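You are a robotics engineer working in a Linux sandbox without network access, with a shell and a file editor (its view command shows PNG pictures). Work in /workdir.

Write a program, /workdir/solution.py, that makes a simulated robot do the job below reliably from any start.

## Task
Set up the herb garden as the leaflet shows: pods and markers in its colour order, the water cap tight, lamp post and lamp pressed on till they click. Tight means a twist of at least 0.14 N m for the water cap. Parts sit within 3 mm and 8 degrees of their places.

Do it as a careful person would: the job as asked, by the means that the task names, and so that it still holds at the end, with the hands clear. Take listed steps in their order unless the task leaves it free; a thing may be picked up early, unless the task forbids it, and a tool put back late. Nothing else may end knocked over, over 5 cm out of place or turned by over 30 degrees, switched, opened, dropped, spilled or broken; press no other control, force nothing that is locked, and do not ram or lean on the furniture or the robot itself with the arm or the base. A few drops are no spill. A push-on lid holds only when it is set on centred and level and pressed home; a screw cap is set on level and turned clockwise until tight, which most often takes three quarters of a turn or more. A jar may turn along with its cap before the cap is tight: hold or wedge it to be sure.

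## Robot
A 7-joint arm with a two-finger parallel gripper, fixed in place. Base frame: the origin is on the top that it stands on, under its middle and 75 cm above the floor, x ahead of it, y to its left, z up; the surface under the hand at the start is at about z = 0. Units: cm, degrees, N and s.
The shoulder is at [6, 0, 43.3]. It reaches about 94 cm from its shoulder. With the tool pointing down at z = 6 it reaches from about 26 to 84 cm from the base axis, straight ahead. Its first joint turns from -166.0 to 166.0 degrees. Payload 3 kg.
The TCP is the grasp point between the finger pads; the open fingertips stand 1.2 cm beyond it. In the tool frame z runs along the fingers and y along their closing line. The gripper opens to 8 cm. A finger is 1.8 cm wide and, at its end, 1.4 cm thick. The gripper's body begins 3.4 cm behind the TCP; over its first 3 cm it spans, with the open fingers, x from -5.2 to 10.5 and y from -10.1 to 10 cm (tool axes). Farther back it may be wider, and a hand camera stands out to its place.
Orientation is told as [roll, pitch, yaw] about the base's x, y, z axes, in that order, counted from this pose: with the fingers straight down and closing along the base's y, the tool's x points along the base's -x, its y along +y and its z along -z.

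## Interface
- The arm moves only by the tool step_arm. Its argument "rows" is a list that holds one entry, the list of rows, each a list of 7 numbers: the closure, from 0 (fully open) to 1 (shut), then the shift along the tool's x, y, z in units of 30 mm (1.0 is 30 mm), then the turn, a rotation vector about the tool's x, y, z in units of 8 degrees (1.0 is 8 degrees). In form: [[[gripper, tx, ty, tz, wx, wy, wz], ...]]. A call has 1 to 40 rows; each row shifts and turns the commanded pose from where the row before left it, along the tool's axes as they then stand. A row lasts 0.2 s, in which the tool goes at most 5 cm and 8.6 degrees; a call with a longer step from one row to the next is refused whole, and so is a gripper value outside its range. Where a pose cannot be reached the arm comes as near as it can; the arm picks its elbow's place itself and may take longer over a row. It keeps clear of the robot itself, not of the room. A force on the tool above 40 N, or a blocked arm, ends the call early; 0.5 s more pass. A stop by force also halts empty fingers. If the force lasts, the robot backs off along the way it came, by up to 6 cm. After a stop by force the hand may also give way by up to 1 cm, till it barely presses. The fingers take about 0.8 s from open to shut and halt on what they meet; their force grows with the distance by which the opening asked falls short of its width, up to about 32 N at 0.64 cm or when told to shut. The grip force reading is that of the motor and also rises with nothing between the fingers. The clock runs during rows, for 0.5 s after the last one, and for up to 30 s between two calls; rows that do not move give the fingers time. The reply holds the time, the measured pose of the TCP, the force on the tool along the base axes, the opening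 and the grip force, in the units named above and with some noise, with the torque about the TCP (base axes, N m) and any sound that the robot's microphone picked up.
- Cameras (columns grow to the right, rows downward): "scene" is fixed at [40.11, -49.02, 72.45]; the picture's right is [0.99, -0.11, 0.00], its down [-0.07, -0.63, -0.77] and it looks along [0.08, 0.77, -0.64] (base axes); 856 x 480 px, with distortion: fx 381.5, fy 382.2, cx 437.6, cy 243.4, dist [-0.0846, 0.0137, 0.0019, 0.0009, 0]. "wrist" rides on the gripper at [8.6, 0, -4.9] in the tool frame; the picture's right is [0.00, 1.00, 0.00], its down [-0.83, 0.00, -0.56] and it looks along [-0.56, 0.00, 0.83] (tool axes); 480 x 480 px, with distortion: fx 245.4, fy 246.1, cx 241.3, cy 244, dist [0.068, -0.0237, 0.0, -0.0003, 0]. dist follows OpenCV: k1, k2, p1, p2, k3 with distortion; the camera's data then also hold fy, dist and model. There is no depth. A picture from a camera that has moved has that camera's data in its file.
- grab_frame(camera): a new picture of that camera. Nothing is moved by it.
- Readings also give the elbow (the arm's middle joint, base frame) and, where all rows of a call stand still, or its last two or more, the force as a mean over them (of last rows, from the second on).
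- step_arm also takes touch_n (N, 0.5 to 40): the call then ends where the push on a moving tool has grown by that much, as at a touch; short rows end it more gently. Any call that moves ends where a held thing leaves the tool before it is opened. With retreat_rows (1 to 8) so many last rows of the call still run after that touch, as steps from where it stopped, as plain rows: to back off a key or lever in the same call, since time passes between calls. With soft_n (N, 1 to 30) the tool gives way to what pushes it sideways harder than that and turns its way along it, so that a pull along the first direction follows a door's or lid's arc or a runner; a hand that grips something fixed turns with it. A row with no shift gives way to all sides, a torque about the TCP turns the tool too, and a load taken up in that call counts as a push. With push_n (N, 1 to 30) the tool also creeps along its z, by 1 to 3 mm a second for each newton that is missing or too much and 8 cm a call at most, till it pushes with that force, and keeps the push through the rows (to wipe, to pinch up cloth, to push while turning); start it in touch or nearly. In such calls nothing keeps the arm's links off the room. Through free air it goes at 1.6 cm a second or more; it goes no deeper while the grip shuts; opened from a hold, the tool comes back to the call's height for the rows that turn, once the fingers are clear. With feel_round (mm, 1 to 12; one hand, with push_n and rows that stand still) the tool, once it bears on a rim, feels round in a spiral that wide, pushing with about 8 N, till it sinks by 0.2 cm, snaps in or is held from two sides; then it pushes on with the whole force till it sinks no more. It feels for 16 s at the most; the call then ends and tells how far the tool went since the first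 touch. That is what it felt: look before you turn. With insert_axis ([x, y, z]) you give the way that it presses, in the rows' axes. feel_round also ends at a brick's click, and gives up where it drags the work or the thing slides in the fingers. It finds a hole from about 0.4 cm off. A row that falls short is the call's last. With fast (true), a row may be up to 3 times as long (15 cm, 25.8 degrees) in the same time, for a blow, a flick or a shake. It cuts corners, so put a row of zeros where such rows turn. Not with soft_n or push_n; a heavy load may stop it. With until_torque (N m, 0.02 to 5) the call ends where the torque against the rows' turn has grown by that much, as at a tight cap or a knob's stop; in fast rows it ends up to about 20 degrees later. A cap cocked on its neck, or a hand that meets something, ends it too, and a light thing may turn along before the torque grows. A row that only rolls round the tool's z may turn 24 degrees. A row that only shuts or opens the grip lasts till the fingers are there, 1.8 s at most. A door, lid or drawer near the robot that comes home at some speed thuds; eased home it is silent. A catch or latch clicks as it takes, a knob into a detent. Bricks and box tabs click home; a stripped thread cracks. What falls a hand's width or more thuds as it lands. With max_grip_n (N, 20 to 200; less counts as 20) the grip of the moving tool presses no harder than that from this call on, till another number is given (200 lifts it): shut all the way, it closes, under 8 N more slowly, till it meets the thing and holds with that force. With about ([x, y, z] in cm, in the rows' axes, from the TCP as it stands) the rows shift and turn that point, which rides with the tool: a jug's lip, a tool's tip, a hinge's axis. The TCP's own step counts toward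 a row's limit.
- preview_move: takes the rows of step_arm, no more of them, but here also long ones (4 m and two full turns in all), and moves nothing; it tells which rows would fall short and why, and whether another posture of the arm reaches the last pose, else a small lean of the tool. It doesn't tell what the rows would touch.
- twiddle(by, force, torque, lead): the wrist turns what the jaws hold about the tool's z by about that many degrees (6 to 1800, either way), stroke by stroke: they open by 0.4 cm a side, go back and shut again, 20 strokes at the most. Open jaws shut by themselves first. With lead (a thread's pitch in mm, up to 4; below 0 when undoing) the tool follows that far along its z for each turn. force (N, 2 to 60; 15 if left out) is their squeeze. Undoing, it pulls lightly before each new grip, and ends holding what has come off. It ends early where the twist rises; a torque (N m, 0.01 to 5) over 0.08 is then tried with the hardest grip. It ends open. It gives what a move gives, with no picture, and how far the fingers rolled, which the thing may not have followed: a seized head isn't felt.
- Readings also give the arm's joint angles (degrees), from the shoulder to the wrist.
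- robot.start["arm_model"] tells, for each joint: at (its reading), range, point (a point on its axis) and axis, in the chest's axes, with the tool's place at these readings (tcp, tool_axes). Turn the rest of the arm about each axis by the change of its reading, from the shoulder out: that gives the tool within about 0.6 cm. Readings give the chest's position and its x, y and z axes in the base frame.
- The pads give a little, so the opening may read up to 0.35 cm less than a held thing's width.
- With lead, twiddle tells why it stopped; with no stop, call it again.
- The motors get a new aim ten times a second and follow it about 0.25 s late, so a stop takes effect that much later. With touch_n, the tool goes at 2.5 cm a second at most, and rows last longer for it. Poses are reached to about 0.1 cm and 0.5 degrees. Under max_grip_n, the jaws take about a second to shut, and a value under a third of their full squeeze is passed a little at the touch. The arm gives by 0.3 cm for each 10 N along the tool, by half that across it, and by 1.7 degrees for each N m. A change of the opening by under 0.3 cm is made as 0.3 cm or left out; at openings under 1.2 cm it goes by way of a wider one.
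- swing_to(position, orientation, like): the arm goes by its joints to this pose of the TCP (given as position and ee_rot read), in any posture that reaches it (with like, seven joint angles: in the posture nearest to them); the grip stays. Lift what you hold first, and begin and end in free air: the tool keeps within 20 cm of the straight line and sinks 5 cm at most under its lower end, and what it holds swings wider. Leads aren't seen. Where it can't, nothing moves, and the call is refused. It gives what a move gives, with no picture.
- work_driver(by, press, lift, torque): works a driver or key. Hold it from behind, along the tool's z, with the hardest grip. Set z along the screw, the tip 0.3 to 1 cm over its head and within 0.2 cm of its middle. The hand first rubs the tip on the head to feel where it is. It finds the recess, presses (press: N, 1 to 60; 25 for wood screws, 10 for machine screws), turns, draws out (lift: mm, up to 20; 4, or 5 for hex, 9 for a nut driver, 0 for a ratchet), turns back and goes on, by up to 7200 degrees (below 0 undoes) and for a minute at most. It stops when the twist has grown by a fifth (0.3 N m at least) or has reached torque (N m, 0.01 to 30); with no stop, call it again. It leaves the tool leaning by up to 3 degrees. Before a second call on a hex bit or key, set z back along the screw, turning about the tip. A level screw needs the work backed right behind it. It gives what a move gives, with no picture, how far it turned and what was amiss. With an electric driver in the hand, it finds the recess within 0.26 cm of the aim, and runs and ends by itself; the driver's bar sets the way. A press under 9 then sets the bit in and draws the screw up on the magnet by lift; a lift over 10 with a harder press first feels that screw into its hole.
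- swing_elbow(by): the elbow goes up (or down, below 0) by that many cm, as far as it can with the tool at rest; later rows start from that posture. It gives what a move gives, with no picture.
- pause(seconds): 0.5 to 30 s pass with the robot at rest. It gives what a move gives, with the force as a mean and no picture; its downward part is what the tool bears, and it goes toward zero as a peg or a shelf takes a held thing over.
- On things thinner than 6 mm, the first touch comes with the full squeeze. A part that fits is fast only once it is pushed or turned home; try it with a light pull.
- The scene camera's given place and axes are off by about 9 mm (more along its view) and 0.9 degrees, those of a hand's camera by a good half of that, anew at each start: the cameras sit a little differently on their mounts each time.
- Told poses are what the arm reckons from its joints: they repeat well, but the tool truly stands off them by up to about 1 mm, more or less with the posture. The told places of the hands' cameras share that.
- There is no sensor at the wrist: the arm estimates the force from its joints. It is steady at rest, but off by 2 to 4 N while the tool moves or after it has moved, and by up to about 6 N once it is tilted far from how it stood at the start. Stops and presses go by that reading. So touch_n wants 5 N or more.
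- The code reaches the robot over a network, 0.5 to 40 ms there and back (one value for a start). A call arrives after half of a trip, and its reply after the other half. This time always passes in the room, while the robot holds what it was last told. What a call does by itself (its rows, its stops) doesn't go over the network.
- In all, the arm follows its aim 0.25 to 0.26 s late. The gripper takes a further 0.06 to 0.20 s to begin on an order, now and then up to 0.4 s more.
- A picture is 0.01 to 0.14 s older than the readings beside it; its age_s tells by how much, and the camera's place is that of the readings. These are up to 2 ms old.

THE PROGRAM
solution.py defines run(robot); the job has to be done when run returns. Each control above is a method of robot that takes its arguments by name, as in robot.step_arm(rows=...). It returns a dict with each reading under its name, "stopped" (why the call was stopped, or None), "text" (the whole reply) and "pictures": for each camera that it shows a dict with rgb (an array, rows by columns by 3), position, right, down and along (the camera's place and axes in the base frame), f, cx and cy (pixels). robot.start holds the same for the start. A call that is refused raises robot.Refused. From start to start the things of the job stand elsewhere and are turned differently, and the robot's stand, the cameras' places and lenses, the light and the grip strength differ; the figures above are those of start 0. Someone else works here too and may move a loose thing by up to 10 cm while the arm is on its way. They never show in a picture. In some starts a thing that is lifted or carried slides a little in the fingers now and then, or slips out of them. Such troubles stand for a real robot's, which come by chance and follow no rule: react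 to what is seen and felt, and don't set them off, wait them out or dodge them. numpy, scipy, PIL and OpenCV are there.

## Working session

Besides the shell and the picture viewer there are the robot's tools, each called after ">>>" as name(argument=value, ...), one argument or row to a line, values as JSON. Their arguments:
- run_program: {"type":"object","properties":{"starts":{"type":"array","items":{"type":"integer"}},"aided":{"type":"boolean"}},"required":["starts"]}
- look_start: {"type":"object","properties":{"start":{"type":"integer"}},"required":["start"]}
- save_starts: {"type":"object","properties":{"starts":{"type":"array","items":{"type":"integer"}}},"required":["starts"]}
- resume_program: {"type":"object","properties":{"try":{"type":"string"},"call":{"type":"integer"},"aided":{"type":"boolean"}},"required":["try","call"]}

Start 0 reads:
time_s: 0.0
position: [40.9, 36.41, 31.48]
ee_rot: [0.0, 0.0, 0.0]
contact_force: [0.0, 0.0, 0.0]
moment: [0.0, 0.0, 0.0]
finger_gap: 8.0
gripper_force: 0.0
joint angles: [45.5, 2.0, 0.7, 134.9, 0.0, 43.1, 46.3]
elbow: [12.49, 6.71, 74.6]
chest position: [0.0, 0.0, 43.31]
chest axes: [[1.0, 0.0, 0.0], [0.0, 1.0, 0.0], [0.0, 0.0, 1.0]]
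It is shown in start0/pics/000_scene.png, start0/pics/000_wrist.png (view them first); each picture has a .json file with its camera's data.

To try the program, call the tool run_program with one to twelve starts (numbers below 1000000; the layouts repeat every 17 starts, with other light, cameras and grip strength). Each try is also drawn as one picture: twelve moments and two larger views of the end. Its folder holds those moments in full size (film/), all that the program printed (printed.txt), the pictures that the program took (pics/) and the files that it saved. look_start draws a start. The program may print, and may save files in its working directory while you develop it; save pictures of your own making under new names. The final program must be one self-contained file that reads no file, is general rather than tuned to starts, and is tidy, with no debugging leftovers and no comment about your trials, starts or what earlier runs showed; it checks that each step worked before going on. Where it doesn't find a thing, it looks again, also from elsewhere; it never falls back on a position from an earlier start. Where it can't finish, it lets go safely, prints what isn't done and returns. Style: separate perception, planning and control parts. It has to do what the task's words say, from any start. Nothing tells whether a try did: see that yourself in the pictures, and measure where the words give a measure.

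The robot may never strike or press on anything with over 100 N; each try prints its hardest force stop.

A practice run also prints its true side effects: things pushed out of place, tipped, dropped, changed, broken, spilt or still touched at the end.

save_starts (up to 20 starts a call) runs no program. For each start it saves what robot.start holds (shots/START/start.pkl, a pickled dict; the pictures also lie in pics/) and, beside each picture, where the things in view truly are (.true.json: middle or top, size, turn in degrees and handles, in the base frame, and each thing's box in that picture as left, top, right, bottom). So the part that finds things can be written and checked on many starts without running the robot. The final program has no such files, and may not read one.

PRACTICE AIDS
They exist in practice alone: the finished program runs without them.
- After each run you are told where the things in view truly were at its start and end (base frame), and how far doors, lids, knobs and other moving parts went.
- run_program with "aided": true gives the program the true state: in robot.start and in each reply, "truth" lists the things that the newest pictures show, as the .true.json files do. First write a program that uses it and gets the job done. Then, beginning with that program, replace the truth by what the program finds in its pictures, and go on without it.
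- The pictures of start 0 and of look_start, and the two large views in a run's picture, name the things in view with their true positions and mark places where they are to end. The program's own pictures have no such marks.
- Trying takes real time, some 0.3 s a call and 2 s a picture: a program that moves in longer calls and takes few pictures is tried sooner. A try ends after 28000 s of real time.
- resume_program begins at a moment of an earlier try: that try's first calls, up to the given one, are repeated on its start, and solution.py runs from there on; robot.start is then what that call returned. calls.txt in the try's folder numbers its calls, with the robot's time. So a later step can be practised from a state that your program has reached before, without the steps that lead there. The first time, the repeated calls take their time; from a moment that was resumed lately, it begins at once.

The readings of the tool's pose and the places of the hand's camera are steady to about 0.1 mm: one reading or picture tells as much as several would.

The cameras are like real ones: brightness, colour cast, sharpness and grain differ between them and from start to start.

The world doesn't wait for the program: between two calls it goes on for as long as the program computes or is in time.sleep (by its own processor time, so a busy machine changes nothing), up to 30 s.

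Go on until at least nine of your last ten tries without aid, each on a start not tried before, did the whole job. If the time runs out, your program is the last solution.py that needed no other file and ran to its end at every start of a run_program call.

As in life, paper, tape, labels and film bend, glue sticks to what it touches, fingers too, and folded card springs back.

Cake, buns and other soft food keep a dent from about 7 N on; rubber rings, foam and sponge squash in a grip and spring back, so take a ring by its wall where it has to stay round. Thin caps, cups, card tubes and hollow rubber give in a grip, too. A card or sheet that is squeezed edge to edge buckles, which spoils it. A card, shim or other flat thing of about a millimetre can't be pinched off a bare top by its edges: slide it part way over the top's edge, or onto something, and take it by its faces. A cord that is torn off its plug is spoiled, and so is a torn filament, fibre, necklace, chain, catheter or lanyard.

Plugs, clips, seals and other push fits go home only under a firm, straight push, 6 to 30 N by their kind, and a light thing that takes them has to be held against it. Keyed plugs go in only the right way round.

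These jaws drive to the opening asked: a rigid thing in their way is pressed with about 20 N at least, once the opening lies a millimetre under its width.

```bash
cd /workdir; ls -laR . | head -50; cat start0/pics/*.json; nproc; free -g; python3 -c "import cv2, numpy, scipy; print(cv2.__version__, numpy.__version__, scipy.__version__)"; pip list 2>/dev/null
```

```text
.:
total 16
drwxr-xr-x  4 agent agent 4096 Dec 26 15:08 .
drwxr-xr-x 22 root  root  4096 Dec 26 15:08 ..
drwxr-xr-x  2 agent agent 4096 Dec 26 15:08 pics
drwxr-xr-x  3 agent agent 4096 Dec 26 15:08 start0

./pics:
total 8
drwxr-xr-x 2 agent agent 4096 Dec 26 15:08 .
drwxr-xr-x 4 agent agent 4096 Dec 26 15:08 ..

./start0:
total 12
drwxr-xr-x 3 agent agent 4096 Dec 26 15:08 .
drwxr-xr-x 4 agent agent 4096 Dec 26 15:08 ..
drwxr-xr-x 2 agent agent 4096 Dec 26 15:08 pics

./start0/pics:
total 920
drwxr-xr-x 2 agent agent   4096 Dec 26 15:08 .
drwxr-xr-x 3 agent agent   4096 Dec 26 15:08 ..
-rw-r--r-- 1 agent agent    274 Jan  1  1970 000_scene.json
-rw-r--r-- 1 agent agent 576355 Jan  1  1970 000_scene.png
-rw-r--r-- 1 agent agent    264 Jan  1  1970 000_wrist.json
-rw-r--r-- 1 agent agent 346368 Jan  1  1970 000_wrist.png
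{"position": [40.11, -49.02, 72.45], "right": [0.9941, -0.1083, 0.0], "down": [-0.0689, -0.6322, -0.7717], "along": [0.0836, 0.7672, -0.6359], "f": 381.5, "cx": 437.6, "cy": 243.4, "fy": 382.2, "dist": [-0.0846, 0.0137, 0.0019, 0.0009, 0], "model": "radial", "age_s": 0.044}{"position": [32.23, 36.42, 36.38], "right": [-0.0001, 1.0, -0.0001], "down": [0.826, 0.0001, 0.5636], "along": [0.5636, -0.0, -0.826], "f": 245.4, "cx": 241.3, "cy": 244.0, "fy": 246.1, "dist": [0.068, -0.0237, 0.0, -0.0003, 0], "model": "radial", "age_s": 0.038}2
               total        used        free      shared  buff/cache   available
Mem:               3           0           3           0           0           3
Swap:              0           0           0
4.12.0 2.3.5 1.16.1
```

View /workdir/start0/pics/000_scene.png

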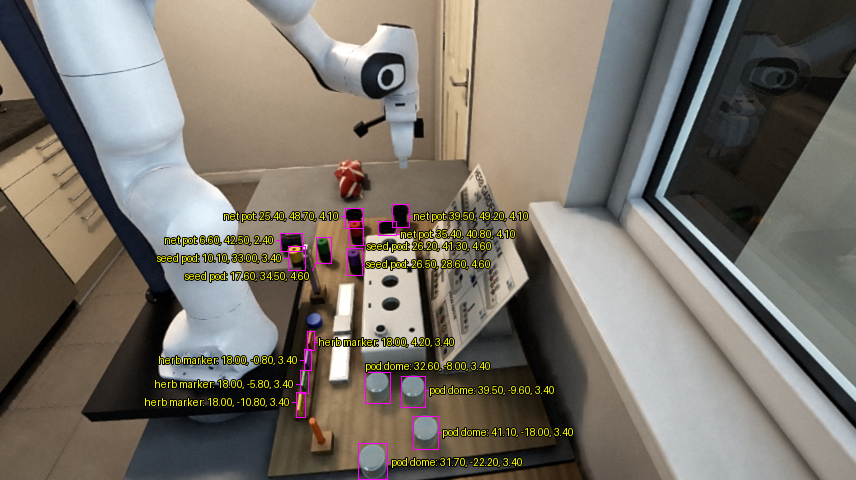

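View /workdir/start0/pics/000_wrist.png

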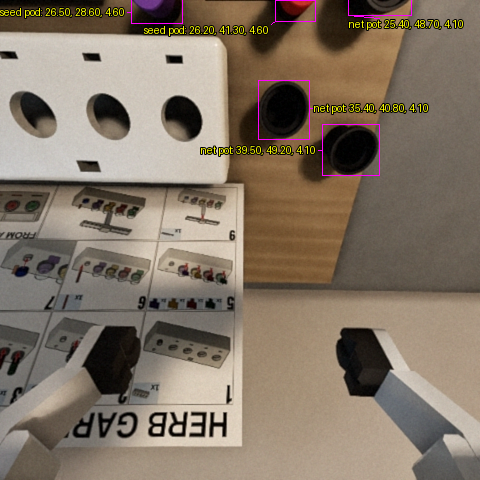

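>>> save_starts(
  starts=[0,1,2,3,4,5,6,7,8,9,10,11,12,13,14,15,16],
)

```text
shots/0: start.pkl, pics/000_scene.true.json, pics/000_wrist.true.json
shots/1: start.pkl, pics/000_scene.true.json, pics/000_wrist.true.json
shots/2: start.pkl, pics/000_scene.true.json, pics/000_wrist.true.json
shots/3: start.pkl, pics/000_scene.true.json, pics/000_wrist.true.json
shots/4: start.pkl, pics/000_scene.true.json, pics/000_wrist.true.json
shots/5: start.pkl, pics/000_scene.true.json, pics/000_wrist.true.json
shots/6: start.pkl, pics/000_scene.true.json, pics/000_wrist.true.json
shots/7: start.pkl, pics/000_scene.true.json, pics/000_wrist.true.json
shots/8: start.pkl, pics/000_scene.true.json, pics/000_wrist.true.json
shots/9: start.pkl, pics/000_scene.true.json, pics/000_wrist.true.json
shots/10: start.pkl, pics/000_scene.true.json, pics/000_wrist.true.json
shots/11: start.pkl, pics/000_scene.true.json, pics/000_wrist.true.json
shots/12: start.pkl, pics/000_scene.true.json, pics/000_wrist.true.json
shots/13: start.pkl, pics/000_scene.true.json, pics/000_wrist.true.json
shots/14: start.pkl, pics/000_scene.true.json, pics/000_wrist.true.json
shots/15: start.pkl, pics/000_scene.true.json, pics/000_wrist.true.json
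shots/16: start.pkl, pics/000_scene.true.json, pics/000_wrist.true.json
```

```bash
cd /workdir; ls -R shots/0; cat shots/0/pics/000_scene.true.json; echo; cat shots/0/pics/000_wrist.true.json; echo; python3 -c "
import pickle
d=pickle.load(open('shots/0/start.pkl','rb'))
for k,v in d.items():
    if k=='pictures':
        for c,p in v.items():
            print(c,{a:(b.shape if a=='rgb' else b) for a,b in p.items()})
    else: print(k,v)
"
```

```text
shots/0:
pics
start.pkl

shots/0/pics:
000_scene.json
000_scene.png
000_scene.true.json
000_wrist.json
000_wrist.png
000_wrist.true.json
{"time_s": 0.0, "things": [{"name": "net pot", "centre": [25.4, 48.7, 4.1], "size": [5.2, 5.2, 5.8], "yaw": 117.0, "tilt": 0, "foot_top_z": [1.2, 7.0], "box": [345, 208, 363, 228]}, {"name": "seed pod", "centre": [17.6, 34.5, 4.6], "size": [3.3, 3.3, 6.8], "yaw": -75.0, "tilt": 0, "foot_top_z": [1.2, 8.0], "box": [316, 237, 331, 263]}, {"name": "pod dome", "centre": [32.6, -8.0, 3.4], "size": [4.4, 4.4, 4.4], "yaw": 73.0, "tilt": 0, "foot_top_z": [1.2, 5.6], "box": [365, 372, 390, 403]}, {"name": "herb marker", "centre": [18.0, -5.8, 3.4], "size": [3.6, 0.6, 4.0], "yaw": -90.0, "tilt": 0, "foot_top_z": [1.4, 5.4], "box": [300, 370, 308, 393]}, {"name": "net pot", "centre": [6.6, 42.5, 2.4], "size": [5.2, 5.2, 5.8], "yaw": 102.0, "tilt": 82, "foot_top_z": [-1.0, 5.8], "box": [280, 233, 302, 251]}, {"name": "seed pod", "centre": [26.2, 41.3, 4.6], "size": [3.3, 3.3, 6.8], "yaw": 55.0, "tilt": 0, "foot_top_z": [1.2, 8.0], "box": [349, 221, 363, 245]}, {"name": "pod dome", "centre": [31.7, -22.2, 3.4], "size": [4.4, 4.4, 4.4], "yaw": 171.0, "tilt": 0, "foot_top_z": [1.2, 5.6], "box": [358, 443, 387, 479]}, {"name": "herb marker", "centre": [18.0, 4.2, 3.4], "size": [3.6, 0.6, 4.0], "yaw": -90.0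, "tilt": 0, "foot_top_z": [1.4, 5.4], "box": [307, 331, 314, 350]}, {"name": "net pot", "centre": [39.5, 49.2, 4.1], "size": [5.2, 5.2, 5.8], "yaw": -90.0, "tilt": 0, "foot_top_z": [1.2, 7.0], "box": [392, 204, 409, 227]}, {"name": "seed pod", "centre": [10.1, 33.0, 3.4], "size": [3.3, 3.3, 6.8], "yaw": 128.0, "tilt": 0, "foot_top_z": [0.0, 6.8], "box": [288, 246, 305, 270]}, {"name": "pod dome", "centre": [39.5, -9.6, 3.4], "size": [4.4, 4.4, 4.4], "yaw": -90.0, "tilt": 0, "foot_top_z": [1.2, 5.6], "box": [401, 376, 425, 407]}, {"name": "herb marker", "centre": [18.0, -10.8, 3.4], "size": [3.6, 0.6, 4.0], "yaw": -90.0, "tilt": 0, "foot_top_z": [1.4, 5.4], "box": [296, 392, 305, 417]}, {"name": "net pot", "centre": [35.4, 40.8, 4.1], "size": [5.2, 5.2, 5.8], "yaw": -115.0, "tilt": 0, "foot_top_z": [1.2, 7.0], "box": [378, 221, 396, 235]}, {"name": "seed pod", "centre": [26.5, 28.6, 4.6], "size": [3.3, 3.3, 6.8], "yaw": 96.0, "tilt": 0, "foot_top_z": [1.2, 8.0], "box": [347, 248, 362, 275]}, {"name": "pod dome", "centre": [41.1, -18.0, 3.4], "size": [4.4, 4.4, 4.4], "yaw": -90.0, "tilt": 0, "foot_top_z": [1.2, 5.6], "box": [413, 416, 438, 449]}, {"name": "herb marker", "centre": [18.0, -0.8, 3.4], "size": [3.6, 0.6, 4.0], "yaw": -90.0, "tilt": 0, "foot_top_z": [1.4, 5.4], "box": [304, 349, 311, 370]}]}
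{"time_s": 0.0, "things": [{"name": "net pot", "centre": [25.4, 48.7, 4.1], "size": [5.2, 5.2, 5.8], "yaw": 117.0, "tilt": 0, "foot_top_z": [1.2, 7.0], "box": [348, -1, 411, 15]}, {"name": "seed pod", "centre": [17.6, 34.5, 4.6], "size": [3.3, 3.3, 6.8], "yaw": -75.0, "tilt": 0, "foot_top_z": [1.2, 8.0]}, {"name": "pod dome", "centre": [32.6, -8.0, 3.4], "size": [4.4, 4.4, 4.4], "yaw": 73.0, "tilt": 0, "foot_top_z": [1.2, 5.6]}, {"name": "herb marker", "centre": [18.0, -5.8, 3.4], "size": [3.6, 0.6, 4.0], "yaw": -90.0, "tilt": 0, "foot_top_z": [1.4, 5.4]}, {"name": "net pot", "centre": [6.6, 42.5, 2.4], "size": [5.2, 5.2, 5.8], "yaw": 102.0, "tilt": 82, "foot_top_z": [-1.0, 5.8]}, {"name": "seed pod", "centre": [26.2, 41.3, 4.6], "size": [3.3, 3.3, 6.8], "yaw": 55.0, "tilt": 0, "foot_top_z": [1.2, 8.0], "box": [275, 0, 315, 21]}, {"name": "pod dome", "centre": [31.7, -22.2, 3.4], "size": [4.4, 4.4, 4.4], "yaw": 171.0, "tilt": 0, "foot_top_z": [1.2, 5.6]}, {"name": "herb marker", "centre": [18.0, 4.2, 3.4], "size": [3.6, 0.6, 4.0], "yaw": -90.0, "tilt": 0, "foot_top_z": [1.4, 5.4]}, {"name": "net pot", "centre": [39.5, 49.2, 4.1], "size": [5.2, 5.2, 5.8], "yaw": -90.0, "tilt": 0, "foot_top_z": [1.2, 7.0], "box": [322, 124, 379, 175]}, {"name": "seed pod", "centre": [10.1, 33.0, 3.4], "size": [3.3, 3.3, 6.8], "yaw": 128.0, "tilt": 0, "foot_top_z": [0.0, 6.8]}, {"name": "pod dome", "centre": [39.5, -9.6, 3.4], "size": [4.4, 4.4, 4.4], "yaw": -90.0, "tilt": 0, "foot_top_z": [1.2, 5.6]}, {"name": "herb marker", "centre": [18.0, -10.8, 3.4], "size": [3.6, 0.6, 4.0], "yaw": -90.0, "tilt": 0, "foot_top_z": [1.4, 5.4]}, {"name": "net pot", "centre": [35.4, 40.8, 4.1], "size": [5.2, 5.2, 5.8], "yaw": -115.0, "tilt": 0, "foot_top_z": [1.2, 7.0], "box": [258, 80, 309, 139]}, {"name":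 "seed pod", "centre": [26.5, 28.6, 4.6], "size": [3.3, 3.3, 6.8], "yaw": 96.0, "tilt": 0, "foot_top_z": [1.2, 8.0], "box": [131, -1, 182, 23]}, {"name": "pod dome", "centre": [41.1, -18.0, 3.4], "size": [4.4, 4.4, 4.4], "yaw": -90.0, "tilt": 0, "foot_top_z": [1.2, 5.6]}, {"name": "herb marker", "centre": [18.0, -0.8, 3.4], "size": [3.6, 0.6, 4.0], "yaw": -90.0, "tilt": 0, "foot_top_z": [1.4, 5.4]}]}
stopped None
text time_s: 0.0
position: [40.9, 36.41, 31.48]
ee_rot: [0.0, 0.0, 0.0]
contact_force: [0.0, 0.0, 0.0]
moment: [0.0, 0.0, 0.0]
finger_gap: 8.0
gripper_force: 0.0
joint angles: [45.5, 2.0, 0.7, 134.9, 0.0, 43.1, 46.3]
elbow: [12.49, 6.71, 74.6]
chest position: [0.0, 0.0, 43.31]
chest axes: [[1.0, 0.0, 0.0], [0.0, 1.0, 0.0], [0.0, 0.0, 1.0]]
time_s 0.0
position [40.9, 36.41, 31.48]
ee_rot [0.0, 0.0, 0.0]
contact_force [0.0, 0.0, 0.0]
moment [0.0, 0.0, 0.0]
finger_gap 8.0
gripper_force 0.0
joint angles [45.5, 2.0, 0.7, 134.9, 0.0, 43.1, 46.3]
elbow [12.49, 6.71, 74.6]
chest position [0.0, 0.0, 43.31]
chest axes [[1.0, 0.0, 0.0], [0.0, 1.0, 0.0], [0.0, 0.0, 1.0]]
scene {'position': array([ 40.11, -49.02,  72.45]), 'right': array([ 0.9941, -0.1083,  0.    ]), 'down': array([-0.0689, -0.6322, -0.7717]), 'along': array([ 0.0836,  0.7672, -0.6359]), 'f': 381.5, 'cx': 437.6, 'cy': 243.4, 'fy': 382.2, 'dist': array([-0.0846,  0.0137,  0.0019,  0.0009,  0.    ]), 'model': 'radial', 'age_s': 0.044, 'rgb': (480, 856, 3)}
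wrist {'position': array([32.23, 36.42, 36.38]), 'right': array([-1.e-04,  1.e+00, -1.e-04]), 'down': array([8.260e-01, 1.000e-04, 5.636e-01]), 'along': array([ 0.5636, -0.    , -0.826 ]), 'f': 245.4, 'cx': 241.3, 'cy': 244.0, 'fy': 246.1, 'dist': array([ 0.068 , -0.0237,  0.    , -0.0003,  0.    ]), 'model': 'radial', 'age_s': 0.038, 'rgb': (480, 480, 3)}
arm_model {'at': [45.51, 2.03, 0.71, 134.87, 0.0, 43.11, 46.27], 'range': [[-164.0, 164.0], [-99.0, 99.0], [-164.0, 164.0], [6.0, 174.0], [-164.0, 164.0], [-33.0, 179.0], [-209.0, 119.0]], 'point': [[6.0, 0.0, 0.0], [6.0, 0.0, 0.0], [6.78, 0.8, 31.58], [12.49, 6.75, 31.29], [34.81, 30.05, 8.89], [34.81, 30.05, 8.89], [40.89, 36.4, -1.81]], 'axis': [[0.0, 0.0, 1.0], [-0.7133, 0.7008, 0.0], [0.0248, 0.0252, 0.9994], [-0.722, 0.6919, 0.0004], [0.4726, 0.4936, -0.7301], [-0.722, 0.6919, 0.0004], [-0.0004, 0.0002, -1.0]], 'slides': [False, False, False, False, False, False, False], 'tcp': [40.89, 36.41, -11.81], 'tool_axes': [[-1.0, 0.0008, 0.0004], [0.0008, 1.0, 0.0002], [-0.0004, 0.0002, -1.0]]}
```

```bash
cd /workdir; mkdir -p tmp; python3 -c "
import cv2, numpy as np
ims=[cv2.imread(f'shots/{i}/pics/000_scene.png') for i in range(17)]
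print([i.shape for i in ims])
for k in range(0,17,4):
    s=ims[k:k+4]
    while len(s)<4: s.append(np.zeros_like(ims[0]))
    cv2.imwrite(f'tmp/sc{k}.png', np.vstack([np.hstack(s[:2]),np.hstack(s[2:])]))
ims=[cv2.imread(f'shots/{i}/pics/000_wrist.png') for i in range(17)]
ims.append(np.zeros_like(ims[0]))
for k in range(0,17,6):
    s=ims[k:k+6]
    cv2.imwrite(f'tmp/wr{k}.png', np.vstack([np.hstack(s[:3]),np.hstack(s[3:])]))
"
```

```text
[(480, 856, 3), (480, 856, 3), (480, 856, 3), (480, 856, 3), (480, 856, 3), (480, 856, 3), (480, 856, 3), (480, 856, 3), (480, 856, 3), (480, 856, 3), (480, 856, 3), (480, 856, 3), (480, 856, 3), (480, 856, 3), (480, 856, 3), (480, 856, 3), (480, 856, 3)]
```

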